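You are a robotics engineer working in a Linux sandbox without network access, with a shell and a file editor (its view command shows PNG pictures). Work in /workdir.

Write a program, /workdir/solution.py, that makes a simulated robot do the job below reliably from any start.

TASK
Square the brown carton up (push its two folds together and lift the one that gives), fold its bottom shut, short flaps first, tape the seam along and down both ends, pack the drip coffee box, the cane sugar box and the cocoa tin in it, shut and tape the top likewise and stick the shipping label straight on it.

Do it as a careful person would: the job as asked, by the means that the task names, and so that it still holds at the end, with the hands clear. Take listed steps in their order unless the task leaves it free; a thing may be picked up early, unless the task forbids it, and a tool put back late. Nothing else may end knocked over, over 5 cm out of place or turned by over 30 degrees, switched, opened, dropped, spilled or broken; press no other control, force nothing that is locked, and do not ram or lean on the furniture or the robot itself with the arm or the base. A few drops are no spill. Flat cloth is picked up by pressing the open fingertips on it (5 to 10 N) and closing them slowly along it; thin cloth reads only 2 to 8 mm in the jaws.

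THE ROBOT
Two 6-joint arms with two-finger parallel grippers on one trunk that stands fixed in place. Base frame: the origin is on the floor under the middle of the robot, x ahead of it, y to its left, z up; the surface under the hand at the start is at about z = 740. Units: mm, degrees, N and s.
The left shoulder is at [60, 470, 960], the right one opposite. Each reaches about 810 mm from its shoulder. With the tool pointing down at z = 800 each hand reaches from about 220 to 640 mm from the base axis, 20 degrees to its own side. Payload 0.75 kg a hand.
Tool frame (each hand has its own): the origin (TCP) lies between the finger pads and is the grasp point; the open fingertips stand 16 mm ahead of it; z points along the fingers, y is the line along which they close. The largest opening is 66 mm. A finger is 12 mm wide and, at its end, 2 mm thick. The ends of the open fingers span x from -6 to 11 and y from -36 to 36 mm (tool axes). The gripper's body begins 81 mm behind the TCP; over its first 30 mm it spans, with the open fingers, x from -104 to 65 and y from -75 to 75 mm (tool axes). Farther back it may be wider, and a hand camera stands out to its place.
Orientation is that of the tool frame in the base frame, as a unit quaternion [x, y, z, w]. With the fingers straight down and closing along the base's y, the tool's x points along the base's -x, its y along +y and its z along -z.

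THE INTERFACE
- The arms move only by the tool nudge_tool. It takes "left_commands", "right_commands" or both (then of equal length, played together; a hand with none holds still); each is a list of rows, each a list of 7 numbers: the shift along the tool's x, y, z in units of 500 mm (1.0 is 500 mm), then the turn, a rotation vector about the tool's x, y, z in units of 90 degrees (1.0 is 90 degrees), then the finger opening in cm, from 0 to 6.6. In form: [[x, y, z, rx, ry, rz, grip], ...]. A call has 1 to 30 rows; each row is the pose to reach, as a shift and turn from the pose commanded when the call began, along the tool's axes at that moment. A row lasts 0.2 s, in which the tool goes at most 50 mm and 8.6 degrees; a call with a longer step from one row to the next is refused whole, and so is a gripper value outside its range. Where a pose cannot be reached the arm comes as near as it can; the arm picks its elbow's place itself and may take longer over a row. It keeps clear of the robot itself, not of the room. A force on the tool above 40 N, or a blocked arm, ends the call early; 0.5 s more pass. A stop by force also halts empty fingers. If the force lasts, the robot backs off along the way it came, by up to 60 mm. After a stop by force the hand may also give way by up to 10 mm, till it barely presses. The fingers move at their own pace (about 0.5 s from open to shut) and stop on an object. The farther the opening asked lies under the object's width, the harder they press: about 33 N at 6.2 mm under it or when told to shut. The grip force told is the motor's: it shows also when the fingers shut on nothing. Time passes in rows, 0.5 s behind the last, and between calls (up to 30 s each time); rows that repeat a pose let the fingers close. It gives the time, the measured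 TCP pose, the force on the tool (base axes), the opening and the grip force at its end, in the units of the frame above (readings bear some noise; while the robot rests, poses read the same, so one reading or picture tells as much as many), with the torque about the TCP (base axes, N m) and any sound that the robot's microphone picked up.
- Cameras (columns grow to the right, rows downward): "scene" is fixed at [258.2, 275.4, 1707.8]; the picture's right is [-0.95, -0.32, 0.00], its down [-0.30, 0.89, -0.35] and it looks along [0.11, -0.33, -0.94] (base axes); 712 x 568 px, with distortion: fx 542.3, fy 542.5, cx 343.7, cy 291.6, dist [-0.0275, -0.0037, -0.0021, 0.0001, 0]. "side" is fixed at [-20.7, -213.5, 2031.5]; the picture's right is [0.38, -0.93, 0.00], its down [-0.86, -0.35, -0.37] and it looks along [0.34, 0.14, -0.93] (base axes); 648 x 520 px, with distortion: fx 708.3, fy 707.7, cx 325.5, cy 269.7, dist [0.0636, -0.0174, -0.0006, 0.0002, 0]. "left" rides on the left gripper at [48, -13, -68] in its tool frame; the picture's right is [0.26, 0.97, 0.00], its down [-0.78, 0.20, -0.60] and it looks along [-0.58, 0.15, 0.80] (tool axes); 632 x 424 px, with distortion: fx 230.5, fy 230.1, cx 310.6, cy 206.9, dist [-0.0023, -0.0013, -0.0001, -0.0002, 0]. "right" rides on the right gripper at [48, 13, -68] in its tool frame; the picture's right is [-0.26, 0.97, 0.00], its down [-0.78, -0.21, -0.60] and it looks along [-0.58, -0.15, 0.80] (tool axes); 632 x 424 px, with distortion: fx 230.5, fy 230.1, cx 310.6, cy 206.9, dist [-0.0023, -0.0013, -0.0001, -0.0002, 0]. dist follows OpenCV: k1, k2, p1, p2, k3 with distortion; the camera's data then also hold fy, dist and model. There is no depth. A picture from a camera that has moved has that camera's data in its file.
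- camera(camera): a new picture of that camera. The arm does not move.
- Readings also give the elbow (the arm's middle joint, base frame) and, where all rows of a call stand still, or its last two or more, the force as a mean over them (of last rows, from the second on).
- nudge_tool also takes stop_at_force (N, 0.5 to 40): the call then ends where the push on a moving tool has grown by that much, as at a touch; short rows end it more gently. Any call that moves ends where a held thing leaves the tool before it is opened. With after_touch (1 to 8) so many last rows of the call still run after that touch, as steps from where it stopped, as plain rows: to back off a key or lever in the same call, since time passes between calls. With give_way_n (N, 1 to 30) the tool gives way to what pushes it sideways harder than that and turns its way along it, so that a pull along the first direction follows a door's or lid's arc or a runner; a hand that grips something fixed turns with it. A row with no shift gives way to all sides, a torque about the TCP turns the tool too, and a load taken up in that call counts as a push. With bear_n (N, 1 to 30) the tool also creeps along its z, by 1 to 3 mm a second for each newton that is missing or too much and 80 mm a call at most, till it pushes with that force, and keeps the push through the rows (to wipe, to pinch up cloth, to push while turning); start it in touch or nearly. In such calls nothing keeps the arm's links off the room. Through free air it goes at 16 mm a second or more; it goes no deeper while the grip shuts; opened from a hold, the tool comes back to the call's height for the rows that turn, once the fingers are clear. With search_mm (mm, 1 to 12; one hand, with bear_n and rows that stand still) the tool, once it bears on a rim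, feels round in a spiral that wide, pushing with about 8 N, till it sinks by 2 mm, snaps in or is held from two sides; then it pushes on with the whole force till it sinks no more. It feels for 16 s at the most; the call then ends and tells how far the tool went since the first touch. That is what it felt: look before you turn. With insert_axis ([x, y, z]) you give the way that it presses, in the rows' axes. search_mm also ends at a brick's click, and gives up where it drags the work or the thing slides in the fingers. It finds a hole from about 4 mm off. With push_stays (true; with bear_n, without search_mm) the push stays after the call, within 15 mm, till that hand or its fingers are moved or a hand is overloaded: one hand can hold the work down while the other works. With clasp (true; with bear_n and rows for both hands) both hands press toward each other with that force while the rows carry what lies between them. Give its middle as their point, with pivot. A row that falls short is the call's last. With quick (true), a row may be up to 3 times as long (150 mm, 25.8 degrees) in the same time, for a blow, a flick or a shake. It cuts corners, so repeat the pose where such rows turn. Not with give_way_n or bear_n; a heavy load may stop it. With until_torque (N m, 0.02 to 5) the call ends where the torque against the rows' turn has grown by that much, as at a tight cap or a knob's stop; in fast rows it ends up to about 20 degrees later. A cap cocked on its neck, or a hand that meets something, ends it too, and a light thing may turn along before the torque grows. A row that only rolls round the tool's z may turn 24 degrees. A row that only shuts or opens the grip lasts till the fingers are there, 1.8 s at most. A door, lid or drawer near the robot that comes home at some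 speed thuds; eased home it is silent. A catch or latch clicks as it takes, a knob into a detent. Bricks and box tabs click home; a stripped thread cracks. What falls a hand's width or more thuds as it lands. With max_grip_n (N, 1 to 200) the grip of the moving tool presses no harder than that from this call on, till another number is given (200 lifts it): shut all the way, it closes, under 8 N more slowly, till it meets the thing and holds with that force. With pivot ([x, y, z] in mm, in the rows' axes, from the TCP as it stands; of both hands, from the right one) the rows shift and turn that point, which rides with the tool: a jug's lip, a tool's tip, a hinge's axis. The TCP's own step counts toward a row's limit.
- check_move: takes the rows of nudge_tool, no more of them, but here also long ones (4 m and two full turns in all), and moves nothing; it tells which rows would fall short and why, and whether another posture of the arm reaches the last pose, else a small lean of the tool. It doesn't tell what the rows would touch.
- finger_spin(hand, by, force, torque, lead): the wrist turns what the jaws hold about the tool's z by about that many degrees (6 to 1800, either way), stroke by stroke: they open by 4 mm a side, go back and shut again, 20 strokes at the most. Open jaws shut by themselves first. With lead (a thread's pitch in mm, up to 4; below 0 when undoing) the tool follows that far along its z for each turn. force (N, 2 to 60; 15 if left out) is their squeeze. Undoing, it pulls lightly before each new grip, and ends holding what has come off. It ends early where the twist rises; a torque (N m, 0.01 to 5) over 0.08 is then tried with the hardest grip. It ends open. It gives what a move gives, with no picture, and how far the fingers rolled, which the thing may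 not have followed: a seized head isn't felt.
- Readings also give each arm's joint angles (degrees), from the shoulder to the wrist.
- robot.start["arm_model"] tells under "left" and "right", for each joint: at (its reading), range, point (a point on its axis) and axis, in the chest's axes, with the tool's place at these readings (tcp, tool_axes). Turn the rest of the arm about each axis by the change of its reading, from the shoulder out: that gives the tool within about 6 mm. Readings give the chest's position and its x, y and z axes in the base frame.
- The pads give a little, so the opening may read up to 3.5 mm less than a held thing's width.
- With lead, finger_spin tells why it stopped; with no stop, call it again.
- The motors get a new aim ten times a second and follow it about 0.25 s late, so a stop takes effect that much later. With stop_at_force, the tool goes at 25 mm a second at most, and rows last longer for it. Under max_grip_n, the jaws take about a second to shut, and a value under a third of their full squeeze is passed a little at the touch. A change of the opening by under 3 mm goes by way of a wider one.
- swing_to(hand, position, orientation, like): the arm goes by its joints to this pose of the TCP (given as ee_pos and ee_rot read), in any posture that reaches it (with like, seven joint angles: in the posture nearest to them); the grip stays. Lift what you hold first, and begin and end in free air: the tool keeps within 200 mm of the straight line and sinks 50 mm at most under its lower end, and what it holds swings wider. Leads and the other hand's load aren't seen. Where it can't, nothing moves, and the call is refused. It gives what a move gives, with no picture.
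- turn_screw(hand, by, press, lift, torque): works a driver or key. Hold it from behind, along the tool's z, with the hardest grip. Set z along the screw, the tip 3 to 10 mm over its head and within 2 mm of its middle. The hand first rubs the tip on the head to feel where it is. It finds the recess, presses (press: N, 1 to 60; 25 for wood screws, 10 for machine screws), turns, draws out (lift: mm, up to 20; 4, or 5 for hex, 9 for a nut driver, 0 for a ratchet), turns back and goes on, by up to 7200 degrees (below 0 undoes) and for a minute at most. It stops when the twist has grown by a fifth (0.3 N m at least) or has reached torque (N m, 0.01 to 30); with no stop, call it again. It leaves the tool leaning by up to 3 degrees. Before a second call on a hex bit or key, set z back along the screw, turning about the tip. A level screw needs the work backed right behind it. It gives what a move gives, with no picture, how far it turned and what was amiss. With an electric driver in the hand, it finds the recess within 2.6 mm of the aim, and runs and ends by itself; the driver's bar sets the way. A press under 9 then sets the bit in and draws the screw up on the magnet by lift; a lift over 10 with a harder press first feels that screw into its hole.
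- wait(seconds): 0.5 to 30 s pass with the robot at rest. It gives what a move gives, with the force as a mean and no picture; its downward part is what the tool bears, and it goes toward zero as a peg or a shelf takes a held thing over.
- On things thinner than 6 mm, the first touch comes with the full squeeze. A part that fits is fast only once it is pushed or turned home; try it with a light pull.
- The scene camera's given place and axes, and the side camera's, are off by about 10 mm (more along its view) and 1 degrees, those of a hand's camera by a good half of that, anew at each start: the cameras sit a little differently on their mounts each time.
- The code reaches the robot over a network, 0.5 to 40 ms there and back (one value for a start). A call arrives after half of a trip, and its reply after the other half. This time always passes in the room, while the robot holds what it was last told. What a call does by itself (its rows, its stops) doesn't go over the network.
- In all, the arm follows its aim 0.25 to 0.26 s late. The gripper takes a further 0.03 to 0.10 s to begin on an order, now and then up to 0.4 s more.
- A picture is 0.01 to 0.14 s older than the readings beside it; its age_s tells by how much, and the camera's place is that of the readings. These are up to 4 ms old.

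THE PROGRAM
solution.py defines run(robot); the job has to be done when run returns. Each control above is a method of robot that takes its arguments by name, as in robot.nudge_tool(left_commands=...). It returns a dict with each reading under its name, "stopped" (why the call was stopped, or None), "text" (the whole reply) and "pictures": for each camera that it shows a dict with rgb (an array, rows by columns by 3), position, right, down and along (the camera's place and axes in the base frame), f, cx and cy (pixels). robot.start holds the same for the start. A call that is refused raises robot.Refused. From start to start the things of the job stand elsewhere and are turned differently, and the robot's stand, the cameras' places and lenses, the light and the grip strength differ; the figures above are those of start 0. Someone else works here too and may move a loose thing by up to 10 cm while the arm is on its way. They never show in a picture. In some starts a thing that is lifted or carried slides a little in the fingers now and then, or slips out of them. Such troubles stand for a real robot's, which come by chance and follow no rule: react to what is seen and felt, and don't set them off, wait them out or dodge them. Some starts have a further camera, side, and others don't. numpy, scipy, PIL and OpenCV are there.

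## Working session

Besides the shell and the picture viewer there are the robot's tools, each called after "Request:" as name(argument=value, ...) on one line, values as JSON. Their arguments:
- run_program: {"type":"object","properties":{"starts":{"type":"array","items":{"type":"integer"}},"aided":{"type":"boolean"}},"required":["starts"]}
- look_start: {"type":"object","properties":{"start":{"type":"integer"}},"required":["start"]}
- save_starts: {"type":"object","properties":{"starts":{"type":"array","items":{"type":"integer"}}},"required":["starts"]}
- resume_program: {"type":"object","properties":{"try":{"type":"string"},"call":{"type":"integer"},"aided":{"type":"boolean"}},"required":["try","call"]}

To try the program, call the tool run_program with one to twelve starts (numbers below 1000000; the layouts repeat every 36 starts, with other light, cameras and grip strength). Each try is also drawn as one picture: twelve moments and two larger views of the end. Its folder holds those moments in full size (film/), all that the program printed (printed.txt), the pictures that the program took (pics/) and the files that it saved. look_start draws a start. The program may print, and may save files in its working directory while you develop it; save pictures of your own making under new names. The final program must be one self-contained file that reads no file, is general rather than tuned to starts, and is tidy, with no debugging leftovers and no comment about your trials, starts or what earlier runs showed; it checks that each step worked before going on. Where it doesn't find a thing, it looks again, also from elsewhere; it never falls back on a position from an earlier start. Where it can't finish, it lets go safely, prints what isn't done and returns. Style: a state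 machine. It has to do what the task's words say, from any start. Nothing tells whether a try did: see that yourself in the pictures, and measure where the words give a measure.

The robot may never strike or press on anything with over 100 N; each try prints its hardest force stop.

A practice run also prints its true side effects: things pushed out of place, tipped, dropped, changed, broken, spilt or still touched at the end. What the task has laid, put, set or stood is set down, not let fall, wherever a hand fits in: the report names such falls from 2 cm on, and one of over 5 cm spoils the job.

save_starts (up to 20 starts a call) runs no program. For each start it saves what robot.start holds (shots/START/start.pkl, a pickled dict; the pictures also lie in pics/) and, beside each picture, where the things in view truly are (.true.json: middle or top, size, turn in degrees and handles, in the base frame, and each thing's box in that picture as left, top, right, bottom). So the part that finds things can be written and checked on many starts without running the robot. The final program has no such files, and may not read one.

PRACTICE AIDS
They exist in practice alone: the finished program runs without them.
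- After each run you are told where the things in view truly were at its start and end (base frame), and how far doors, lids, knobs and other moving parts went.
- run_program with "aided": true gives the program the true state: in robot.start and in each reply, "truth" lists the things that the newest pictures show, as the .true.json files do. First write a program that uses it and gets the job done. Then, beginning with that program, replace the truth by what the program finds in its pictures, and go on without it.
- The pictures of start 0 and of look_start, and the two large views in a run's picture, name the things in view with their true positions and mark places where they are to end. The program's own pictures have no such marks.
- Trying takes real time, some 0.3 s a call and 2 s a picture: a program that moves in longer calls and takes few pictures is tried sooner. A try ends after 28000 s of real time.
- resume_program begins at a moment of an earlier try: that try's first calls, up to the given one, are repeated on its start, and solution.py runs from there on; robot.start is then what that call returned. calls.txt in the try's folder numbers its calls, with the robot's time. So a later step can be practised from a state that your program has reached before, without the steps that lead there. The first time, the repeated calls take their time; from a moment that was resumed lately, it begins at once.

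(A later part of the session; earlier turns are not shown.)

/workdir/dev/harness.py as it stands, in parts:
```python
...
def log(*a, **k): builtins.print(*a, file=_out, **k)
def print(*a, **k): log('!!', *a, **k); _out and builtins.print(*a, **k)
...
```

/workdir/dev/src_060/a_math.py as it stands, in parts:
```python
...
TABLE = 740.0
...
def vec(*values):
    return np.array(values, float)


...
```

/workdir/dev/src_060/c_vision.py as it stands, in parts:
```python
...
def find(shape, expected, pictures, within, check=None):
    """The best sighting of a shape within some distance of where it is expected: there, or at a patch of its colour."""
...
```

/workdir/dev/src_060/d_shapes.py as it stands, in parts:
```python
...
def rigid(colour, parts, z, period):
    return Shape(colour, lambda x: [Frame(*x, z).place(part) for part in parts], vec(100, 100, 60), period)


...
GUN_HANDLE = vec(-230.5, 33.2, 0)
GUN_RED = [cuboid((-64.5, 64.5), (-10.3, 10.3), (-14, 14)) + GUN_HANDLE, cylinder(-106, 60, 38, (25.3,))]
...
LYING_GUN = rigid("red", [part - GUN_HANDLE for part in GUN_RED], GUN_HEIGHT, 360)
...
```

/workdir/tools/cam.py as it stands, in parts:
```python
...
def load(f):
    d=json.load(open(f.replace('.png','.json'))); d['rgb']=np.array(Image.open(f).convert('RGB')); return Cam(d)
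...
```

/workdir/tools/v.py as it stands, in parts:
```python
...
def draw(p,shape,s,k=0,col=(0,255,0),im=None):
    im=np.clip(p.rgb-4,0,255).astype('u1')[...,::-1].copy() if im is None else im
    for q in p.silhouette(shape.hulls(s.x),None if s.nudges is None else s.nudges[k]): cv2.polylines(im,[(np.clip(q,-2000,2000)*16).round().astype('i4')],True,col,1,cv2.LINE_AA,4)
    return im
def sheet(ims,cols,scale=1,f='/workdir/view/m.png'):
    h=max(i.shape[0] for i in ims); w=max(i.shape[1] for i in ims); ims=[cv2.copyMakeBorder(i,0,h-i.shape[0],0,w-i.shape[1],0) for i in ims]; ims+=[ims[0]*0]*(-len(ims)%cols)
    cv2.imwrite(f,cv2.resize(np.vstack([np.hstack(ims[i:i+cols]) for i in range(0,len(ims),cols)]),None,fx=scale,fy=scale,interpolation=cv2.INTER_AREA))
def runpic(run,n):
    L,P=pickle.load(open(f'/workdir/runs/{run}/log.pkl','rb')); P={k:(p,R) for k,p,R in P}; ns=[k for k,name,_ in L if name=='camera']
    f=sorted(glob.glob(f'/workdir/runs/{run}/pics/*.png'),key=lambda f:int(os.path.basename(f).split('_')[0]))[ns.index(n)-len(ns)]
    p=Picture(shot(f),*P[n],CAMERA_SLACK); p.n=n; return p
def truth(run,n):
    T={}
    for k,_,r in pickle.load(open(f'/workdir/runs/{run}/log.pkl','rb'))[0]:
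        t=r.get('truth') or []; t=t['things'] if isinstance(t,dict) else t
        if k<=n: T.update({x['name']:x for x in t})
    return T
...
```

```bash
cd /workdir; cat src/c_vision.py src/d_shapes.py; sed -n 296,340p src/i_job.py
```

```text
# ------------------------------------------------------------------------------------------------ vision

# Colours in the plane of log(R/G), log(B/G): the range of hue and the least strength.
COLOURS = {"card": (-70, -38, 0.2), "yellow": (-100, -69, 0.3), "red": (-24, 20, 0.25),
           "teal": (160, 203, 0.2)}
CAMERA_SLACK = vec(1.5, 1.5, 1.5, .2, .2, .2)
LOOSE_CAMERA_SLACK = vec(10, 10, 10, 2, 2, 2)
MOUNT_SPREAD = vec(5, 5, 5, .4, .4, .4)
ARM_SPREAD = vec(.7, .7, .5, 1.6, 1.3, 2.2, .4, .4, .4, .2, .2, .2)   # joint offsets, and what is left of the mount

# colour: what it is seen by; hulls(x): its convex parts for the unknowns x (place, heading and maybe more);
# spread: how far each unknown may be from the guess; period: the turn after which it looks the same.
Shape = namedtuple("Shape", "colour hulls spread period")
Sighting = namedtuple("Sighting", "shape x quality nudges")


class Picture:
    """An undistorted picture, split into brightness, hue and colour strength, with its camera's pose."""

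    def __init__(self, shot, p, R, slack):
        self.p, self.R, self.slack = p, R, slack
        self.focal, self.centre = vec(shot["f"], shot.get("fy", shot["f"])), vec(shot["cx"], shot["cy"])
        lens = np.array([[self.focal[0], 0, self.centre[0]], [0, self.focal[1], self.centre[1]], [0, 0, 1]])
        rgb = cv2.undistort(np.asarray(shot["rgb"]), lens, vec(*shot.get("dist", [0] * 5)))
        self.rgb = cv2.GaussianBlur(rgb.astype("f4"), (0, 0), 0.7) + 4
        self.value = self.rgb.max(2)
        chroma = np.log(self.rgb[..., ::2] / self.rgb[..., 1:2])
        grey = (self.value > 80) & (self.value < 250) & (np.linalg.norm(chroma - (-.04, .01), axis=2) < .2)
        self.grey = np.median(self.value[grey]) if grey.sum() > 500 else 160
        if grey.sum() > 500:
            chroma -= np.median(chroma[grey], axis=0)
        self.hue = np.degrees(np.arctan2(chroma[..., 1], chroma[..., 0]))
        self.strength = np.hypot(chroma[..., 0], chroma[..., 1])
        self.plain = (self.value > .5 * self.grey) & (self.strength < .2)
        self.found = {}

    def remounted(self, tool_axes, mount):
        self.p, self.R = self.p + tool_axes @ mount[:3], turn(tool_axes @ mount[3:]) @ self.R
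        return self

    def project(self, points, nudge=None):
        """Pixels of points; nudge shifts and turns the camera."""
        p, R = (self.p, self.R) if nudge is None else (self.p + nudge[:3], turn(nudge[3:]) @ self.R)
        local = (points - p) @ R
        return local[:, :2] / np.maximum(local[:, 2:], 15) * self.focal + self.centre

    def on_plane(self, pixel, z):
        ray = self.R @ vec(*((pixel - self.centre) / self.focal), 1)
        return self.p + ray * (z - self.p[2]) / min(ray[2], -0.05)

    def sample(self, mask, points, nudge=None):
        """The mask's values at points; those outside the picture read False."""
        column, row = self.project(points, nudge).round().astype(int).T
        inside = (row >= 0) & (row < mask.shape[0]) & (column >= 0) & (column < mask.shape[1])
        return inside & mask[row * inside, column * inside].astype(bool)

    def mask(self, colour):
        if colour in ("light", "white"):
            return self.plain & (self.value > min(248, self.grey * (.8 if colour == "light" else 1.15)))
        low, high, least = COLOURS[colour]
        return ((self.hue - low) % 360 < high - low) & (self.strength > least) & (self.value > 28)

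    def blobs(self, colour):
        """The outer contours of a colour's patches, the largest first."""
        if colour not in self.found:
            mask = cv2.morphologyEx(self.mask(colour).astype("u1"), cv2.MORPH_CLOSE, np.ones((3, 3), "u1"))
            contours, nesting = cv2.findContours(mask, cv2.RETR_CCOMP, cv2.CHAIN_APPROX_NONE)
            outer = [c[:, 0] for k, c in enumerate(contours) if nesting[0, k, 3] < 0 and cv2.contourArea(c) > 60]
            self.found[colour] = sorted(outer, key=cv2.contourArea, reverse=True)
        return self.found[colour]

    def filled(self, polygons):
        image = np.zeros(self.value.shape, "u1")
        for polygon in polygons:
            cv2.fillPoly(image, [np.clip(polygon, -9999, 9999).round().astype("i4")], 1)
        return image.astype(bool)

    def silhouette(self, hulls, nudge=None):
        return [cv2.convexHull(self.project(hull, nudge).astype("f4"))[:, 0] for hull in hulls]

    def edges(self, blobs, colour, convex):
        """Sub-pixel points on the blobs' contours, and whether each is sure to be the thing's own edge."""
        points = np.vstack(blobs).astype(float)
        tangents = np.vstack([np.roll(blob, 3, 0) - np.roll(blob, -3, 0) for blob in blobs])
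        keep = (points > 3).all(1) & (points < vec(*self.value.shape[::-1]) - 4).all(1) & tangents.any(1)
        if convex:
            keep &= edge_distance(points, [points])[0] > -1.5
        keep = np.flatnonzero(keep)
        keep = keep[::max(1, len(keep) // 250)]
        if not len(keep):
            return np.zeros((0, 2)), np.zeros(0, bool)
        normals = tangents[keep, ::-1] * (1, -1) / np.linalg.norm(tangents[keep], axis=1)[:, None]
        offsets = np.arange(-3, 4.1, 0.5)
        probes = (points[keep, None] + normals[:, None] * offsets[:, None]).astype("f4")
        profile = cv2.remap(self.rgb, probes[..., 0], probes[..., 1], cv2.INTER_LINEAR, None, cv2.BORDER_REPLICATE)
        beyond = profile[:, -1]
        change = beyond - profile[:, 0]
        share = ((beyond[:, None] - profile) * change[:, None]).sum(2) / np.maximum((change ** 2).sum(1), 1)[:, None]
        depth = offsets[0] - 0.25 + 0.5 * np.clip(share, 0, 1).sum(1)
        column, row = np.clip(probes[:, -1].round().astype(int), 0, np.array(self.value.shape[::-1]) - 1).T
        sharp = np.ptp(np.log(beyond / profile[:, 0]), axis=1) > 0.12      # not a colour that fades into a highlight
        own = self.plain[row, column] & sharp | (colour in ("light", "white"))
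        return points[keep] + normals * depth[:, None], own


def edge_distance(points, corner_sets):
    """Signed distances of points from a union of convex hulls, with the two corners and the normal of the edge
    that each belongs to (the corners are numbered through all the sets)."""
    best, first = np.full(len(points), np.inf), 0
    ends, normals = np.zeros((len(points), 2), int), np.zeros((len(points), 2))
    for corners in corner_sets:
        ring = cv2.convexHull(corners.astype("f4"), returnPoints=False)[:, 0]
        pairs = np.column_stack([ring, np.roll(ring, -1)])
        sides = corners[pairs[:, 1]] - corners[ring]
        outward = sides[:, ::-1] * (1, -1) / np.maximum(np.hypot(*sides.T), 1e-6)[:, None]
        distances = points @ outward.T - (corners[ring] * outward).sum(1)
        side, distance = distances.argmax(1), distances.max(1)
        nearer = distance < best
        best[nearer], ends[nearer], normals[nearer] = distance[nearer], first + pairs[side[nearer]], outward[side[nearer]]
        first += len(corners)
    return best, ends, normals


def blobs_on(picture, shape, x):
    """The patches of the shape's colour that touch its silhouette; of a convex shape only those mostly within it."""
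    hulls = shape.hulls(x)
    expected = picture.filled(picture.silhouette(hulls))
    return [blob for blob in picture.blobs(shape.colour)
            if (picture.filled([blob]) & expected).sum() > (.3 if len(hulls) == 1 else .1) * cv2.contourArea(blob)]


def fit(shape, guess, pictures, camera_covariance=None):
    """Adjust a shape's unknowns, and slightly the cameras' poses, till its outline lies on the patches' edges."""
    count, n = len(pictures), len(guess)
    sizes = [len(hull) for hull in shape.hulls(guess)]
    if camera_covariance is None:
        camera_covariance = np.diag(np.concatenate([picture.slack for picture in pictures]) ** 2)
    prior = np.diag(np.r_[shape.spread ** -2.0, np.zeros(6 * count)])
    prior[n:, n:] = np.linalg.inv(camera_covariance)
    start = np.r_[guess, np.zeros(6 * count)]
    state, evidence = start.copy(), {}
    for sweep, scale in enumerate((20, 20, 14, 10, 7, 5, 4, 3, 2, 1.5, 1.2, 1, 1, 1)):
        corners = np.vstack(shape.hulls(state[:n]))
        varied = [np.vstack(shape.hulls(state[:n] + step)) for step in 0.1 * np.eye(n)]
        normal, gradient, agreeing = prior.copy(), prior @ (state - start), []
        for k, picture in enumerate(pictures):
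            if sweep in (0, 5) and (blobs := blobs_on(picture, shape, state[:n])):
                evidence[k] = picture.edges(blobs, shape.colour, len(sizes) == 1)
            if k not in evidence or len(evidence[k][0]) < 10:
                agreeing.append(0)
                continue
            points, own = evidence[k]
            columns = np.r_[:n, n + 6 * k:n + 6 * k + 6]
            nudge = state[columns[n:]]
            pixels = picture.project(corners, nudge)
            slopes = (np.array([picture.project(c, nudge) for c in varied]
                               + [picture.project(corners, nudge + step) for step in 0.1 * np.eye(6)]) - pixels) / 0.1
            error, ends, normals = edge_distance(points, np.split(pixels, np.cumsum(sizes)[:-1]))
            sides = pixels[ends[:, 1]] - pixels[ends[:, 0]]
            t = np.clip(((points - pixels[ends[:, 0]]) * sides).sum(1) / ((sides ** 2).sum(1) + 1e-9), 0, 1)[:, None]
            jacobian = -((slopes[:, ends[:, 0]] * (1 - t) + slopes[:, ends[:, 1]] * t) * normals).sum(2).T
            counts = own | (error > -max(1.5, scale / 3))
            weights = counts / (scale ** 2 + error ** 2) / 2
            normal[np.ix_(columns, columns)] += jacobian.T @ (jacobian * weights[:, None])
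            gradient[columns] += jacobian.T @ (error * weights)
            agreeing.append((abs(error) < 2).sum() / max(counts.sum(), 20))
        state -= np.linalg.solve(normal, gradient)
    nudges = state[n:].reshape(count, 6)
    quality = min(min(agreement, coverage(picture, shape, state[:n], nudge))
                  for picture, nudge, agreement in zip(pictures, nudges, agreeing))
    return Sighting(shape, state[:n], quality, nudges)


def best_of(sightings):
    return max(sightings, key=lambda sighting: sighting.quality)


def coverage(picture, shape, x, nudge):
    """The share of a silhouette that has the shape's colour; what is dark or coloured otherwise may hide some."""
    polygons = picture.silhouette(shape.hulls(x), nudge)
    expected, blobs = picture.filled(polygons), blobs_on(picture, shape, x)
    if len(polygons) == 1 and blobs:
        blobs = [cv2.convexHull(np.vstack(blobs))[:, 0]]
    seen = picture.filled(blobs)
    whole = max(expected.sum(), cv2.contourArea(polygons[0]), 1)
    shown = (expected & seen).sum()
    return min(shown / max((expected & (seen | picture.plain)).sum(), 1), 1.6 * shown / whole)


def find(shape, expected, pictures, within, check=None):
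    """The best sighting of a shape within some distance of where it is expected: there, or at a patch of its colour."""
    def guesses():
        yield expected
        hulls, picture = shape.hulls(expected), pictures[0]
        middle = hulls[0].mean(0)
        for blob in picture.blobs(shape.colour)[:12]:
            shift = (picture.on_plane((blob.min(0) + blob.max(0)) / 2, middle[2]) - middle)[:2]
            guess = np.r_[expected[:2] + shift, expected[2:]]
            main, whole = map(cv2.contourArea, picture.silhouette([hulls[0] + vec(*shift, 0),
                                                                   np.vstack(hulls) + vec(*shift, 0)]))
            if norm(shift) < within + 60 and .15 * main < cv2.contourArea(blob) < 2.2 * whole:
                for extra in range(0, shape.period, 45):
                    yield guess + extra * np.eye(len(guess))[2]

    best = Sighting(shape, expected, 0, None)
    for guess in guesses():
        sighting = fit(shape, guess, pictures)
        if (sighting.quality > best.quality and norm(sighting.x[:2] - expected[:2]) < within
                and (check is None or check(sighting.x, pictures[0]))):
            best = sighting
        if best.quality > 0.88:
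            break
    best.x[2] = expected[2] + wrap(best.x[2] - expected[2], shape.period)
    return best


# ------------------------------------------------------------------------------------------------ shapes

# The carton: half its length and width to the middle of the walls and to their outside; from its middle to the
# creases of the short and the long flaps; a flap's length; the height of its middle on its flaps and on its bottom.
HALF_LENGTH, HALF_WIDTH, OUTER_LENGTH, OUTER_WIDTH = 106.8, 76.7, 108.5, 78.5
SHORT_CREASE, LONG_CREASE, FLAP = 46.5, 50.3, 76.5
ON_FLAPS, ON_BOTTOM = TABLE + 126.5, TABLE + 52.5
LABEL_HEIGHT = TABLE + 75

Good = namedtuple("Good", "colour size")
COFFEE, SUGAR, TIN = "drip coffee box", "cane sugar box", "cocoa tin"
GOODS = {COFFEE: Good("teal", (105, 52, 42)), SUGAR: Good("yellow", (108, 42, 30)), TIN: Good("red", (54, 54, 40))}


def cuboid(*ranges):
    return np.array(list(itertools.product(*ranges)), float)


def cylinder(x, y, radius, heights):
    return np.array([(x + radius * c, y + radius * s, z) for c, s in map(cos_sin, range(0, 360, 18)) for z in heights])


def rigid(colour, parts, z, period):
    return Shape(colour, lambda x: [Frame(*x, z).place(part) for part in parts], vec(100, 100, 60), period)


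FLAT_CARTON = rigid("card", [
    cuboid((-181, 181), (-50, 50), (.5, 10)),
    cuboid((-177, -33), (-123, 123), (5, 10)), cuboid((-27, 177), (-126.5, 126.5), (8, 12)),
    cuboid((-177, 27), (-126.5, 126.5), (0, 4)), cuboid((33, 177), (-123, 123), (2, 6))], TABLE, 180)
LABEL = [cuboid((-50, 50), (-32, 32), (0,))]

# The tape gun, from its roller: x runs from the handle to the roller, z along the roller.
GUN_HANDLE = vec(-230.5, 33.2, 0)
GUN_RED = [cuboid((-64.5, 64.5), (-10.3, 10.3), (-14, 14)) + GUN_HANDLE, cylinder(-106, 60, 38, (25.3,))]
GUN_HEIGHT = TABLE + 29
LYING_GUN = rigid("red", [part - GUN_HANDLE for part in GUN_RED], GUN_HEIGHT, 360)


def lying_tube(x):
    """The opened carton on its front wall: place and heading of that wall, and the angle of the short walls."""
    co, si = cos_sin(x[3])
    ring = [(u * (105 + 3.5 * si) + 150 * co * up, (4 + 153 * si) * up) for u in (-1, 1) for up in (0, 1)]
    return [Frame(*x[:3], TABLE).place(np.array([(u, v, z) for u, z in ring for v in (-125, 125)]))]


TUBE = Shape("card", lying_tube, vec(100, 100, 60, 30), 180)


def standing_carton(on_flaps):
    """The standing carton. Unknowns: place, heading, skew, and how far each upper flap leans in (short ones at -u
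    and +u, long ones at -v and +v); standing on its flaps, how far those lean in."""
    unit_flap = cuboid((-1, 1), (0, FLAP), (-1.75, 1.75))
    body = cuboid((-OUTER_LENGTH, OUTER_LENGTH), (-OUTER_WIDTH, OUTER_WIDTH), (-48.4 if on_flaps else -52.5, 48.4))
    creases = [(-X, HALF_LENGTH, SHORT_CREASE, 72), (X, HALF_LENGTH, SHORT_CREASE, 72),
               (-Y, HALF_WIDTH, LONG_CREASE, 102), (Y, HALF_WIDTH, LONG_CREASE, 102)]

    def hulls(x):
        parts = [body]
        for k, angle in enumerate(x[4:]):
            out, distance, height, half = creases[k % 4]
            up, (co, si) = (Z if k < 4 else -Z), cos_sin(angle)
            axes = np.array([half * (LEVEL - abs(out)), up * co - out * si, out * co + up * si])
            parts.append(out * distance + up * height + unit_flap @ axes)
        frame = Frame(*x[:3], ON_FLAPS if on_flaps else ON_BOTTOM)
        frame.v = toward(x[2] + 90 + x[3])
        return [frame.place(part) for part in parts]

    return Shape("card", hulls, np.r_[100, 100, 60, 4, [25] * 4, [2] * 4 * on_flaps], 180)


def good_shape(name, size, floor=TABLE):
    length, width, height = size
    if name != TIN:
        hull = cuboid((-length / 2, length / 2), (-width / 2, width / 2), (0, height))
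    elif length == width:
        hull = cylinder(0, 0, width / 2, (0, height))
    else:
        hull = cylinder(0, height / 2, height / 2, (-width / 2, width / 2))[:, [0, 2, 1]]
    return rigid(GOODS[name].colour, [hull], floor, 1 if length == width else 180)


# Where the tape is to lie, from the middle of the carton's top: up the +u end, along the seam and down the other end.
TAPE_SPOTS = np.array([(OUTER_LENGTH, 0, z) for z in (-40, -25, -12)] + [(u, 0, 0) for u in np.linspace(95, -95, 9)]
                      + [(-OUTER_LENGTH, 0, z) for z in (-12, -25, -40)])
TAPE_CONTRAST = 0.075


def tape_contrast(picture, top, nudge):
    """How much each of the tape's spots differs from the card to both sides of it; -1 where it is not in view."""
    normals = np.where(TAPE_SPOTS[:, 2:] < 0, np.sign(TAPE_SPOTS[:, :1]) * top.u, Z)
    rays = picture.p - top.place(TAPE_SPOTS)
    seen = (rays * normals).sum(1) > 0.22 * np.linalg.norm(rays, axis=1)
    card = picture.mask("card")
    colours = []
    for v in (-46, -11, 11, 46):
        points = top.place(TAPE_SPOTS + v * Y)
        pixels = picture.project(points, nudge).astype("f4")[None]
        colours.append(np.log(cv2.remap(picture.rgb, pixels, None, cv2.INTER_LINEAR)[0] + 1))
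        seen &= picture.sample(card if abs(v) > 20 else picture.value > 40, points, nudge)
    change = (colours[1] + colours[2] - colours[0] - colours[3]) / 2
    return np.where(seen, np.linalg.norm(change - 0.6 * change.mean(1, keepdims=True), axis=1), -1)


def on_feeder(x, picture):
    """Whether the dark top of the feeder shows on three sides of a label."""
    around = np.array([(u, v, 0) for u in (-10, 10, 30, 50, 70) for v in (-45, 45)] + [(70, 0, 0), (70, 20, 0), (70, -20, 0)])
    ahead = Frame(x[0], x[1], wrap(x[2], 180), LABEL_HEIGHT)
    return picture.sample(picture.value < .75 * picture.grey, ahead.place(around)).mean() > .8


def held_gun(hand, grip, spread):
    """The gun's handle and hub in the hand. Unknowns: how far the gun has slid along and across the fingers, and how
    far it has turned about their closing line and about the tool's axis."""
    def hulls(x):
        p, R = shifted_grip(grip, x)
        return [hand.p + (part - p) @ R @ hand.R.T for part in GUN_RED]

    return Shape("red", hulls, spread, 360)


def shifted_grip(grip, x):
    p, R = grip
    return p + R @ vec(x[0], 0, x[1]), R @ turn(vec(0, x[2], x[3]))


        """The places in these ranges of x, y and heading, each with the gap that a good there leaves to other things;
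        the fingers widen upward, so beside a taller thing it counts for less."""
        good = self.scene.goods[name]
        others = [block for other, block in self.hands.blocks.items() if other != name]
        for place in itertools.product(*ranges):
            spot = Block(*place, *2 * good.half, good.top)
            yield spot, min(spot.gap(other) - np.clip(0.3 * (other.top - spot.top), 0, 15) for other in others)

    def bare_spot(self, name):
        def merit(spot, gap):
            room = min(8, spot.samples()[:, 0].min() - 270, 2 * (gap - 28))
            off_table = 1 - self.eyes.bare[spot.beside(self.eyes.cells) < 8].mean()
            if room < -60 or off_table > 0.3:
                return -math.inf
            askew = abs(spot.heading - heading_of(spot.origin - self.hands.left.shoulder))
            liking = spot.origin[1] - 0.3 * spot.origin[0] - askew
            return min(room, self.spare_room(spot)) - 300 * off_table + liking / 50

        spots = self.spots(name, range(300, 600, 20), range(190, 420, 15), (-90, -45, 0))
        return max(spots, key=lambda spot: merit(*spot))[0]

    def middle_spot(self, name):
        """A free spot that both hands reach well."""
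        spots = self.spots(name, range(330, 480, 20), range(-20, 140, 20), (20, 45))
        return max(spots, key=lambda spot: 5 * min(spot[1], 35) - norm(spot[0].origin - (380, 30, 0)))[0]

    def carry_paths(self, arm, name, ways, target):
        return [carry_path(arm, self.scene.goods[name], target, way) for way in ways]

    def room_to_carry(self, arm, name, ways, target, steps=None):
        paths = [path[:steps] for path in self.carry_paths(arm, name, ways, target)]
        return self.hands.plan(arm, paths, ("carton", name)).room

    def park(self, name):
        """Carry a good to a bare spot; one that the left hand cannot take, the right hand brings nearer."""
        def on_table(spot):
            return Frame(*spot.origin[:2], spot.heading, TABLE)

        hands, scene = self.hands, self.scene
        ways = [Way(pitch, swing, skew, 0, 0, TABLE + 105)
                for skew in (0, 18) for pitch in (85, 70, 55, 42) for swing in SWINGS[name]]
        arm, spot = hands.left, self.bare_spot(name)
        if (room := self.room_to_carry(arm, name, ways, on_table(spot), 6)) < 3:
            middle = self.middle_spot(name)
            if self.room_to_carry(hands.right, name, ways, on_table(middle)) > room + 1:
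```

```bash
cd /workdir; cat src/e_eyes.py; cat dev/e_flip.py; cat tools/v.py; cat dev/harness.py
```

```text
# ----------------------------------------------------------------------------------------------- looking

# A view: the hand's heading from the arm's own plane, its pitch and its roll.
VIEWS = [(0, 72, 0), (28, 55, 0), (-28, 58, 0), (0, 90, 0), (35, 80, 0), (-15, 42, 0)]
SEAM_VIEWS = [((0, 58, 0), (55, 58, 0)), ((-22, 45, 0), (72, 48, 0)), ((22, 68, 0), (40, 42, 0))]   # left, right
CALIBRATION_VIEWS = [(0, 75, 0), (35, 45, 55), (-10, 30, 0), (-35, 50, -60), (10, 90, -140), (25, 75, 110)]


# The edges of an open finger in the hand camera's view: where each begins, its way, and the steps along it.
FINGER_EDGES = [((-0.9, 32.5, 15.7), (-.36, .1, -1), range(3, 56, 4)), ((-0.9, 32.5, 15.7), (1, 0, 0), range(3, 8)),
                ((8.6, 34.8, 15.7), (.21, .42, -1), range(3, 43, 3))]


def camera_mount(picture, tool, brightest):
    """How a hand's camera sits on its mount, from where it shows the fingers: they are dark in every picture."""
    triples = np.array([[np.add(start, np.multiply(way, step)), np.add(start, np.multiply(way, step + 1)), (3, 38, 0)]
                        for start, way, steps in FINGER_EDGES for step in steps])
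    points, ahead, within = (tool.p + np.vstack([triples, triples * (1, -1, 1)]) @ tool.R.T).transpose(1, 0, 2)
    nudge, prior = np.zeros(6), np.diag(MOUNT_SPREAD ** -2)
    for reach in (32, 24, 16, 12, 8, 4, 3, 3):
        pixels = picture.project(points, nudge)
        normals = (picture.project(ahead, nudge) - pixels)[:, ::-1] * (1, -1)
        normals *= (np.sign(((pixels - picture.project(within, nudge)) * normals).sum(1)) / np.hypot(*normals.T))[:, None]
        offsets = np.arange(-reach, reach, 0.25)
        probes = (pixels[:, None] + normals[:, None] * offsets[:, None]).astype("f4")
        profile = cv2.remap(brightest, probes[..., 0], probes[..., 1], cv2.INTER_LINEAR, None, cv2.BORDER_REPLICATE)
        rise = (profile[:, 6:] - profile[:, :-6]) * (profile[:, :-6] < 100)
        error = offsets[rise.argmax(1) + 3]
        jacobian = np.array([((picture.project(points, nudge + step) - pixels) * normals).sum(1) / 0.1
                             for step in 0.1 * np.eye(6)]).T
        weighted = jacobian.T * (rise.max(1) > 10) / ((reach / 5) ** 2 + error ** 2)
        nudge += np.linalg.solve(weighted @ jacobian + prior, weighted @ error - prior @ nudge)
    if np.median(abs(error)) > 0.8:
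        raise Setback("the fingers were not made out")
    return (nudge.reshape(2, 3) @ tool.R).ravel()


class Eyes:
    """Takes pictures, calibrates the arms by them and finds things."""

    def __init__(self, hands):
        self.hands = hands
        self.slack = LOOSE_CAMERA_SLACK
        self.cells = cuboid(range(200, 700, 10), range(0, 500, 10), (TABLE,))
        self.bare = np.zeros(len(self.cells), bool)

    def shoot(self, camera):
        shot = self.hands.robot.camera(camera=camera)["pictures"][camera]
        left, _, right = np.linalg.svd(np.column_stack([shot["right"], shot["down"], shot["along"]]))
        return shot, vec(*shot["position"]), left @ right

    def overview(self, camera="scene"):
        return Picture(*self.shoot(camera), LOOSE_CAMERA_SLACK)

    def snap(self, arm):
        """A picture from a hand's camera, where it now is; it also adds to the map of the bare table."""
        self.hands.wait(0.5)
        shot, p, R = self.shoot(arm.name)
        picture = Picture(shot, *self.hands.corrected(arm, p, R), self.slack)
        picture.remounted(self.hands.where(arm).R, arm.mount)
        if self.slack is CAMERA_SLACK:
            self.bare |= picture.sample(picture.plain & (picture.strength < .08), self.cells)
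        return picture

    def viewpoint(self, arm, target, distance, view):
        """A posture from which the camera sees the target clear of the fingers, as near to the view as may be."""
        swing, pitch, roll = view
        for lower, farther in itertools.product((0, 12, 24, 36), (1, .85, 1.2)):
            R = pitched(heading_of(target - arm.shoulder) + swing * arm.sign, pitch - lower, roll * arm.sign)
            camera = target - R @ unit(vec(-.26, -.06 * arm.sign, .96)) * distance * farther
            pose = Pose(camera - R @ vec(48, 13 * arm.sign, -68), R, OPEN, NONE)
            for q in sorted(arm.postures(pose), key=lambda q: abs(q[3])):
                if ((q > LOWEST + 8).all() and (q < HIGHEST - 8).all() and abs(q[0] - 20) < 70 and abs(q[3]) < 125
                        and arm.spare_reach(pose) > 12 and self.hands.clearance(arm, q) > 35):
                    return q
        return None

    def look(self, arm, target, distance, view):
        q = self.viewpoint(arm, target, distance, view)
        if q is None:
            return None
        if abs(q - arm.q).max() > 0.5:
            self.hands.travel(arm, q)
        if arm.goal.grip < OPEN:
            self.hands.grip(arm, OPEN)
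        return self.snap(arm)

    def locate(self, what, seek, target, distance, arms, enough=0.8):
        """Look from view after view till seek(pictures) gives a good sighting. The first views aim at the target,
        later ones at what was glimpsed or around it, and the fixed cameras help with where to aim."""
        best = Sighting(None, None, 0, None)
        for k, view in enumerate(VIEWS):
            if k == 2 and best.quality < 0.4:
                fixed = [name for name in self.hands.robot.start["pictures"] if name not in ("left", "right")]
                glimpses = [seek([self.overview(name)]) for name in fixed]
                best = best_of([best, *(glimpse._replace(quality=min(glimpse.quality, .45)) for glimpse in glimpses)])
            aim = vec(*best.x[:2], target[2]) if best.quality > 0.3 else target + (k > 1) * 110 * toward(90 * k)
            pictures = [picture for arm in arms if (picture := self.look(arm, aim, distance, view))]
            if pictures:
                best = best_of([best, seek(pictures)])
            if best.quality > max(enough - 0.06 * k, 0.55):
                return best
        raise Setback(f"the {what} was not found")

    def calibrate(self, flat):
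        """Find both cameras' mounts from the fingers, then the joints' offsets from many views of the flat carton."""
        hands, pictures, effects, mounts = self.hands, [], [], []
        for index, arm in enumerate(hands.arms):
            own = []
            for view in CALIBRATION_VIEWS:
                picture = self.look(arm, vec(*flat[:2], TABLE), 360, view)
                if picture and fit(FLAT_CARTON, flat, [picture]).quality > 0.35:
                    _, R, axes, points = arm.chain(arm.q)
                    joints = np.vstack([np.radians(np.cross(axes, picture.p - points)).T, axes.T])
                    effects.append(np.kron(np.eye(2)[index], np.hstack([joints, np.kron(np.eye(2), R)])))
                    own.append((picture, hands.where(arm)))
            hands.rest(arm)
            if len(own) < 4:
                raise Setback("the flat carton was seen too seldom")
            mounts.append(camera_mount(*own[0], np.max([picture.value for picture, _ in own], axis=0)))
            pictures += [picture.remounted(tool.R, mounts[-1]) for picture, tool in own]
        effect, spread = np.vstack(effects), np.diag(np.tile(ARM_SPREAD, 2) ** 2)
        slack = np.tile(CAMERA_SLACK, len(pictures))
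        covariance = effect @ spread @ effect.T + np.diag(slack ** 2)
        sighting = fit(FLAT_CARTON, flat, pictures, covariance)
        errors = spread @ effect.T @ np.linalg.solve(covariance, sighting.nudges.ravel())
        unexplained = (sighting.nudges.ravel() - effect @ errors) / slack
        if sighting.quality < 0.3 or unexplained.std() > 1.3:
            raise Setback("the views of the flat carton disagree")
        for arm, mount, error in zip(hands.arms, mounts, errors.reshape(2, 12)):
            arm.zero, arm.mount, arm.q = error[:6], mount + error[6:], arm.q + error[:6]
            arm.goal = arm.pose_at(arm.q, arm.goal.grip)
        self.slack = CAMERA_SLACK
        return sighting


def gun_truth(say=True):
    g = SPY.T['red tape gun']; c, h = vec(*g['centre']), vec(*g['handles'][0]); p = JOB.hands.where(JOB.hands.right)
    log('gun', SPY.n, g['yaw'], g['tilt'], h, 'in hand', p.R.T @ (h - p.p), p.R.T @ unit(c - h) * 10, p.grip, JOB.hands.reading['right_gripper_force'])
    return Frame(*h[:2], g['yaw']), g['tilt']
@hook(Hands, 'play')
def _(old, s, todo):
    r = old(s, todo[:5]); gun_truth(); return [{s.right: g[s.right]} for g in r] + todo[5:]
def shots(s):
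    h, e = s.hands, s.eyes
    for v in VIEWS[:4]: e.look(h.right, vec(*SPY.T['red tape gun']['centre'][:2], 770), 300, v)
def flip(s):
    s.hands.wait(.5)
    for a in s.hands.arms: s.hands.resync(a); a.goal = a.pose_at(a.q)
    home = Frame(430, -560, 15); shots(s)
    f, tilt = gun_truth(); rehang_gun(s.hands, f, home, True); shots(s)
    return None
Job.flip = flip
import json,glob,pickle,sys,time,os
from PIL import Image
for f in sorted(glob.glob('/workdir/src/[a-h]_*.py')): exec(open(f).read())
np.set_printoptions(precision=1,suppress=True,linewidth=170)
sys.path.insert(0,'/workdir/tools'); from layout import things
def shot(f):
    d=json.load(open(f.replace('.png','.json'))); d['rgb']=np.array(Image.open(f).convert('RGB')); return d
def pic(f,slack=LOOSE_CAMERA_SLACK):
    d=shot(f); u,_,vt=np.linalg.svd(np.column_stack([d['right'],d['down'],d['along']])); return Picture(d,vec(*d['position']),u@vt,slack)
def draw(p,shape,s,k=0,col=(0,255,0),im=None):
    im=np.clip(p.rgb-4,0,255).astype('u1')[...,::-1].copy() if im is None else im
    for q in p.silhouette(shape.hulls(s.x),None if s.nudges is None else s.nudges[k]): cv2.polylines(im,[(np.clip(q,-2000,2000)*16).round().astype('i4')],True,col,1,cv2.LINE_AA,4)
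    return im
def sheet(ims,cols,scale=1,f='/workdir/view/m.png'):
    h=max(i.shape[0] for i in ims); w=max(i.shape[1] for i in ims); ims=[cv2.copyMakeBorder(i,0,h-i.shape[0],0,w-i.shape[1],0) for i in ims]; ims+=[ims[0]*0]*(-len(ims)%cols)
    cv2.imwrite(f,cv2.resize(np.vstack([np.hstack(ims[i:i+cols]) for i in range(0,len(ims),cols)]),None,fx=scale,fy=scale,interpolation=cv2.INTER_AREA))
def runpic(run,n):
    L,P=pickle.load(open(f'/workdir/runs/{run}/log.pkl','rb')); P={k:(p,R) for k,p,R in P}; ns=[k for k,name,_ in L if name=='camera']
    f=sorted(glob.glob(f'/workdir/runs/{run}/pics/*.png'),key=lambda f:int(os.path.basename(f).split('_')[0]))[ns.index(n)-len(ns)]
    p=Picture(shot(f),*P[n],CAMERA_SLACK); p.n=n; return p
def truth(run,n):
    T={}
    for k,_,r in pickle.load(open(f'/workdir/runs/{run}/log.pkl','rb'))[0]:
        t=r.get('truth') or []; t=t['things'] if isinstance(t,dict) else t
        if k<=n: T.update({x['name']:x for x in t})
    return T
def runhands(run,n):
    """Hands with the calibration and the readings of call n"""
    L=pickle.load(open(f'/workdir/runs/{run}/log.pkl','rb'))[0]; r={}
    for k,_,x in L:
        if k<=n: r.update(x)
    h=Hands(type('R',(),dict(start=r))); f=sorted(glob.glob(f'/workdir/runs/{run}/state_*.pkl'),key=os.path.getmtime)[-1]
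    for a,b in zip(h.arms,pickle.load(open(f,'rb'))[0][2]['hands'][1]): a.zero,a.mount=b[2]['zero'],b[2]['mount']
    return h


# ======== development harness (not part of the final program)
import os, pickle, builtins, time, traceback
np.set_printoptions(precision=1, suppress=True, linewidth=200)
_out = open('out.txt', 'a', buffering=1) if 'runs' in os.getcwd() else None
def log(*a, **k): builtins.print(*a, file=_out, **k)
def print(*a, **k): log('!!', *a, **k); _out and builtins.print(*a, **k)
class Spy:
    def __init__(s, robot, n=0):
        s.r, s.n, s.start, s.Refused, s.T, s.now, s.log, s.t = robot, n, robot.start, robot.Refused, {}, {}, [], 0; s.note(robot.start)
    def note(s, r):
        t = r.get('truth') or []; s.now = {x['name']: x for x in (t['things'] if isinstance(t, dict) else t)}
        for k, x in s.now.items():
            if k in s.T and 'centre' in x and (k == 'brown carton' or 'carton' not in k) and k != 'leaflet' and (d := norm(vec(*x['centre']) - s.T[k]['centre'])) > 25 and min(norm(vec(*r.get(a + '_ee_pos', (0, 0, 0))) - x['centre']) for a in ('left', 'right')) > (60 if 'gun' not in k and 'carton' not in k else 230) and 'left_ee_pos' in r: log(f'  MOVED {s.n}', k, np.round(s.T[k]['centre']), '->', np.round(x['centre']))
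        s.T.update(s.now); s.t = r.get('time', s.t)
    def __getattr__(s, name):
        if name.startswith('__'): raise AttributeError(name)
        def call(**k):
            s.n += 1
            try: r = getattr(s.r, name)(**k)
            except s.Refused as e: log(f'  REFUSED {s.n}', str(e)[:150]); raise
            s.note(r); s.log.append((s.n, name, {k: v for k, v in r.items() if k != 'pictures'}))
            for l in r['text'].split('\n'):
                if 'out of reach' in l: log(f'  SHORT {s.n}', l[:5], l[50:190])
                if l.startswith('stopped'): log(f'  STOP {s.n}', l[8:100])
                if l.startswith('heard') and re.sub('rip|snap|[, ]', '', l[6:]): log(f'  SOUND {s.n}', l[6:80])
            return r
        return call
SPY = JOB = None
def flapstate():
    return ' '.join(f"{''.join(w[0] for w in n.split()[2:])}={t['now']:.0f}" for n, t in sorted(SPY.now.items()) if 'now' in t and 'carton' in n and abs(t['now']) > 2.5 and abs(t['now'] - 90) > 1.5 and 'back wall' not in n and 'right wall' not in n)
def true_carton():
    T = SPY.T
    try:
        p, q = vec(*T['brown carton back wall']['pivot']), vec(*T['brown carton left wall']['pivot']); u = unit(p - q)
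        v = unit(q - vec(*T['brown carton left wall']['centre']) - 1.75 * u); return np.r_[(p + q) / 2 - 75 * v, heading_of(u)]
    except KeyError: return np.zeros(4)
def hook(owner, name):
    def deco(f):
        old = owner[name] if isinstance(owner, dict) else getattr(owner, name)
        def new(*a, **k): return f(old, *a, **k)
        owner.__setitem__(name, new) if isinstance(owner, dict) else setattr(owner, name, new)
    return deco
@hook(Hands, 'move')
def _(old, s, left=None, right=None, **k):
    try: old(s, left, right, **k)
    finally:
        log(f'   m{SPY.n}', *[f"{a.name[0]} {s.tip(a).round().astype(int)} e{s.lag(a).round().astype(int)} F{np.round(s.reading[a.name+'_contact_force']).astype(int)} g{s.gap(a):.0f}" + (f" D{d:.0f}" if (d := norm(a.order.p - s.reading[a.name+'_ee_pos'])) > 45 else '')
                            for a, p in zip(s.arms, (left, right)) if p is not None], flapstate())
@hook(Hands, 'enter')
def _(old, s, arm, paths, touching=('carton',)):
    p = s.plan(arm, paths, touching); log(f'  enter {SPY.n} {arm.name} room {p.room:.0f} option', [k for k, x in enumerate(paths) if x is p.path], None if p.q is None else p.q.round().astype(int))
    return old(s, arm, paths, touching)
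PICS = []
@hook(Eyes, 'shoot')
def _(old, s, camera):
    r = old(s, camera); r[0]['n'] = SPY.n; return r
@hook(Picture, '__init__')
def _(old, s, shot, *a): old(s, shot, *a); s.n = shot.get('n', 0); PICS.append((s.n, s.p, s.R))
@hook(Picture, 'remounted')
def _(old, s, *a): old(s, *a); PICS.append((s.n, s.p, s.R)); return s
def overlay(shape, r, pictures):
    for k, p in enumerate(pictures):
        f = f'see_{p.n:04d}.jpg'; im = cv2.imread(f) if os.path.exists(f) else np.clip(p.rgb - 4, 0, 255).astype('u1')[..., ::-1].copy()
        for q in p.silhouette(shape.hulls(r.x), None if r.nudges is None else r.nudges[k]):
            cv2.polylines(im, [(np.clip(q, -2000, 2000) * 16).round().astype('i4')], True, (0, 255, 0) if r.quality > .6 else (0, 0, 255), 1, cv2.LINE_AA, 4)
        cv2.imwrite(f, im)
@hook(globals(), 'find')
def _(old, shape, expected, pictures, *a):
    t = time.process_time(); r = old(shape, expected, pictures, *a); overlay(shape, r, pictures)
    log(f'  find {[p.n for p in pictures]} {shape.colour} q {r.quality:.2f}', r.x, f'{time.process_time() - t:.1f}s'); return r
@hook(globals(), 'fit')
def _(old, shape, guess, pictures, cov=None):
    r = old(shape, guess, pictures, cov)
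    if cov is not None or shape.spread[0] < 10: overlay(shape, r, pictures); log(f'  fit {[p.n for p in pictures]} q {r.quality:.2f}', r.x)
    return r
@hook(Eyes, 'calibrate')
def _(old, s, flat):
    x = old(s, flat)
    for a in s.hands.arms: log('  cal', a.name, a.zero, a.mount)
    return x
@hook(Scene, 'see_flat')
def _(old, s, *a):
    r = old(s, *a); t = SPY.T.get('brown carton back wall')
    if t: u = unit((vec(*t['pivot']) - SPY.T['brown carton left wall']['pivot']) * LEVEL); log('  = flat', s.carton, 'err', s.carton - np.r_[(t['pivot'] - 180 * u)[:2], heading_of(u)])
    return r
@hook(Scene, 'see_carton')
def _(old, s, *a):
    r = old(s, *a); t = true_carton(); log('  = carton', s.carton, 'flaps', np.round(s.flaps).astype(int), *(['err', s.carton[:2] - t[:2], '%.1f' % wrap(s.carton[2] - t[3], 180), 'z %.0f' % t[2], flapstate()] if SPY.T else [])); return r
@hook(Scene, 'see_good')
def _(old, s, name, *a):
    old(s, name, *a); t = SPY.T.get(name); g = s.goods[name]
    if t: log('  =', name, g.origin[:2], 'err', g.origin[:2] - t['centre'][:2], '%.0f' % wrap(g.heading - t['yaw'], 1 if 'tin' in name else 180))
@hook(Scene, 'see_label')
def _(old, s, *a):
    old(s, *a); t = SPY.T.get('shipping label'); g = s.label
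    if t: log('  = label', g.origin[:2], 'err', g.origin[:2] - t['centre'][:2], '%.1f' % wrap(g.heading - t['yaw'] - 90, 180))
@hook(Scene, 'see_gun')
def _(old, s, *a):
    old(s, *a); t = SPY.T.get('red tape gun'); g = s.gun
    if t: log('  = gun', g.origin[:2], 'err', (g.at(-197, 33) - Frame(*t['centre'][:2], t['yaw']).at(141.5 - 197, 33 - 50.5))[:2], '%.1f' % wrap(g.heading - t['yaw']))
def true_roller(s):
    g = SPY.now.get('red tape gun')
    if not g: return ''
    from scipy.optimize import least_squares
    c, h = vec(*g['centre']), vec(*g['handles'][0]); G0 = s.hands.where(s.arm).R @ GUN_GRIP[1].T
    G = turn(least_squares(lambda x: np.r_[c + turn(x) @ G0 @ vec(-93.3, -17.2, 0) - h, 100 * ((turn(x) @ G0)[:, 2] @ G0[:, 1])], np.zeros(3)).x) @ G0
    t = true_carton(); u = toward(s.box.heading + wrap(t[3] - s.box.heading, 180)); o = c + G @ vec(141.5, -50.5, 0) - t[:3] - 52 * Z
    return 'true %.0f %.0f v %.0f psi %.0f' % (-o @ u, o[2], o @ np.cross(Z, u), math.degrees(math.atan2(-G[2, 0], G[:, 0] @ u)))
@hook(TapeRun, 'go')
def _(old, s, *keys, **k):
    n = len(s.hands.sounds); r = old(s, *keys, **k); log(f'   t{SPY.n}', true_roller(s), 'est %.0f %.0f' % tuple(s.place), 'want', *np.round(s.key).astype(int), 'gap %.1f' % s.hands.gap(s.arm), *s.hands.sounds[n:]); return r
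@hook(Scene, 'see_tape')
def _(old, s):
    r = old(s); log('  = tape', *(f'{100 * x:.0f}' for x in r)); return r
@hook(Scene, 'in_carton')
def _(old, s, name):
    r = old(s, name); t = SPY.T.get(name); b = s.creases; c = true_carton(); log('  = in carton', name, r, *([np.round([(t['centre'] - c[:3]) @ b.u, (t['centre'] - c[:3]) @ b.v, t['centre'][2]]), 'yaw %.0f' % wrap(t['yaw'] - c[3], 180)] if t else [])); return r
@hook(globals(), 'measure_grip')
def _(old, eyes, grip, spread):
    r = old(eyes, grip, spread); GRIPS.append((SPY.n, grip, r, eyes.hands.where(eyes.hands.right)[:2], SPY.now.get('red tape gun'))); return r
GRIPS = []
@hook(Job, 'advance')
def _(old, s):
    robot, s.hands.robot = s.hands.robot, None
    pickle.dump((plain(s), SPY.T), open(f'state_{SPY.n}.pkl', 'wb')); s.hands.robot = robot
    log(f'# {SPY.n} {s.state} t={SPY.t:.0f} real={time.time() - T0:.0f}')
    if s.state in STOP: s.state = None; s.todo = []; return
    old(s)
def plain(o, seen=None):
    """classes of this file by name, so that a later version can load them"""
    if isinstance(o, tuple) and hasattr(o, '_fields'): return ('@nt', type(o).__name__, [plain(x) for x in o])
    if isinstance(o, Eyes): return ('@eyes', o.bare, o.slack is CAMERA_SLACK)
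    if isinstance(o, Hands): return ('@hands', [plain(a) for a in o.arms], plain(o.blocks), {k: v for k, v in o.reading.items() if k != 'pictures'})
    if isinstance(o, (Job, Arm, Frame)): return ('@', type(o).__name__, plain(o.__dict__))
    if isinstance(o, Scene): return {k: plain(v) for k, v in o.__dict__.items() if k not in ('hands', 'eyes', 'outline')} | dict(outline=o.outline and o.outline.x)
    if isinstance(o, Counter): return o
    if isinstance(o, dict): return {k: plain(v) for k, v in o.items()}
    if isinstance(o, list): return [plain(x) for x in o]
    return o
def revive(o):
    if isinstance(o, tuple) and o and isinstance(o[0], str) and o[0] == '@nt': return globals()[o[1]](*map(revive, o[2]))
    if isinstance(o, tuple) and o and isinstance(o[0], str) and o[0] == '@': x = object.__new__(globals()[o[1]]); x.__dict__.update(revive(o[2])); return x
    if isinstance(o, Counter): return o
    if isinstance(o, dict): return {k: revive(v) for k, v in o.items()}
    if isinstance(o, list): return [revive(x) for x in o]
    return o
STOP = (); RESUME = None; STATE = None; T0 = time.time()
def run(robot):
    global SPY, JOB
    SPY = Spy(robot, RESUME[1] if RESUME else 0); JOB = job = Job(SPY)
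    if RESUME:
        d, T = pickle.load(open(f'/workdir/runs/{RESUME[0]}/state_{RESUME[1]}.pkl', 'rb')); d = d[2]; h, e = d.pop('hands'), d.pop('eyes'); SPY.T = {**T, **SPY.T}
        job.scene.__dict__.update(revive(d.pop('scene'))); job.__dict__.update(revive(d)); job.eyes.bare = e[1]; x = job.scene.outline; job.scene.outline = None if x is None else Sighting({3: FLAT_CARTON, 4: TUBE, 8: standing_carton(False), 12: standing_carton(True)}[len(x)], x, 1, None); job.eyes.slack = CAMERA_SLACK if e[2] else LOOSE_CAMERA_SLACK
        for a, b in zip(job.hands.arms, revive(h[1])): a.__dict__.update(b.__dict__)
        job.hands.blocks = revive(h[2]); job.hands.reading = {**h[3], **job.hands.reading}; job.state = STATE or job.state; job.setbacks.clear()
    try: job.run()
    except Exception: log(traceback.format_exc()); raise
    finally: log(f'# {SPY.n} end t={SPY.t:.0f} real={time.time() - T0:.0f}'); pickle.dump((SPY.log, PICS), open('log.pkl', 'wb')); pickle.dump(GRIPS, open('grips.pkl', 'wb'))
```

```bash
cd /workdir; cat > dev/t_gunb.py <<'E'
exec(open('/workdir/tools/v.py').read())
ims=[]
HANDLE=rigid("red",[GUN_RED[0]-GUN_HANDLE],TABLE+22,360)
for run in ('065_start13','062_start7'):
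    L=pickle.load(open(f'runs/{run}/log.pkl','rb'))[0]
    ns=[k for k,name,_ in L if name=='camera']
    print(run,ns)
    for n in ns:
        p=runpic(run,n); g=truth(run,n)['red tape gun']; h=g['handles'][0]
        a=find(LYING_GUN,vec(430,-540,0),[p],600); b=find(HANDLE,vec(430,-540,0),[p],600)
        print(n,h,g['yaw'],g['tilt'],'A %.2f'%a.quality,a.x,'H %.2f'%b.quality,b.x)
        ims.append(draw(p,HANDLE,b))
sheet(ims[:12],3,.75)
E
python3 dev/t_gunb.py
```

```text
065_start13 [69, 73, 77, 81, 111, 115, 119, 123]
69 [320.0, -543.0, 761.0] 22.0 176 A 0.91 [ 310.8 -544.6 -160.2] H 0.92 [ 313.6 -545.6   20. ]
73 [320.0, -543.0, 761.0] 22.0 176 A 0.73 [ 338.7 -537.  -158.9] H 0.82 [ 344.8 -535.1   20.7]
77 [320.0, -543.0, 761.0] 22.0 176 A 0.76 [ 323.1 -541.7   17.8] H 0.97 [ 322.9 -541.7   17.9]
81 [320.0, -543.0, 761.0] 22.0 176 A 0.97 [ 306.4 -546.2 -159.6] H 0.98 [ 307.3 -547.4   20.5]
111 [433.0, -560.0, 769.0] 17.0 0 A 0.96 [ 434.6 -560.4   15.6] H 0.93 [ 434.9 -560.7   15.7]
115 [433.0, -560.0, 769.0] 17.0 0 A 1.00 [ 435.5 -561.8   15.9] H 1.00 [ 440.4 -561.3   16. ]
119 [433.0, -560.0, 769.0] 17.0 0 A 0.96 [ 434.7 -561.9   15.7] H 0.93 [ 434.7 -562.    15.7]
123 [433.0, -560.0, 769.0] 17.0 0 A 0.98 [ 434.8 -560.6   15.6] H 0.94 [ 436.4 -561.5   15.5]
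062_start7 [535, 538, 542, 545, 548, 549]
535 [300.0, -451.0, 1369.0] -178.0 46 A 0.56 [ 558.3 -440.2   41.6] H 0.94 [ 561.7 -440.7   41.7]
538 [300.0, -451.0, 1369.0] -178.0 46 A 0.97 [ 552.5 -448.6 -138.2] H 0.99 [ 557.1 -447.    42. ]
542 [300.0, -451.0, 1369.0] -178.0 46 A 0.60 [ 555.5 -437.1   41. ] H 0.93 [ 558.9 -438.    41.2]
545 [300.0, -451.0, 1369.0] -178.0 46 A 0.58 [ 555.7 -441.3   41.3] H 0.96 [ 560.1 -441.4   41.4]
548 [300.0, -451.0, 1369.0] -178.0 46 A 1.00 [ 552.2 -449.2 -137.8] H 1.00 [ 556.6 -447.3   42.3]
549 [300.0, -451.0, 1369.0] -178.0 46 A 0.75 [ 544.2 -358.7   28.7] H 0.79 [ 564.2 -387.5 -152.5]
```

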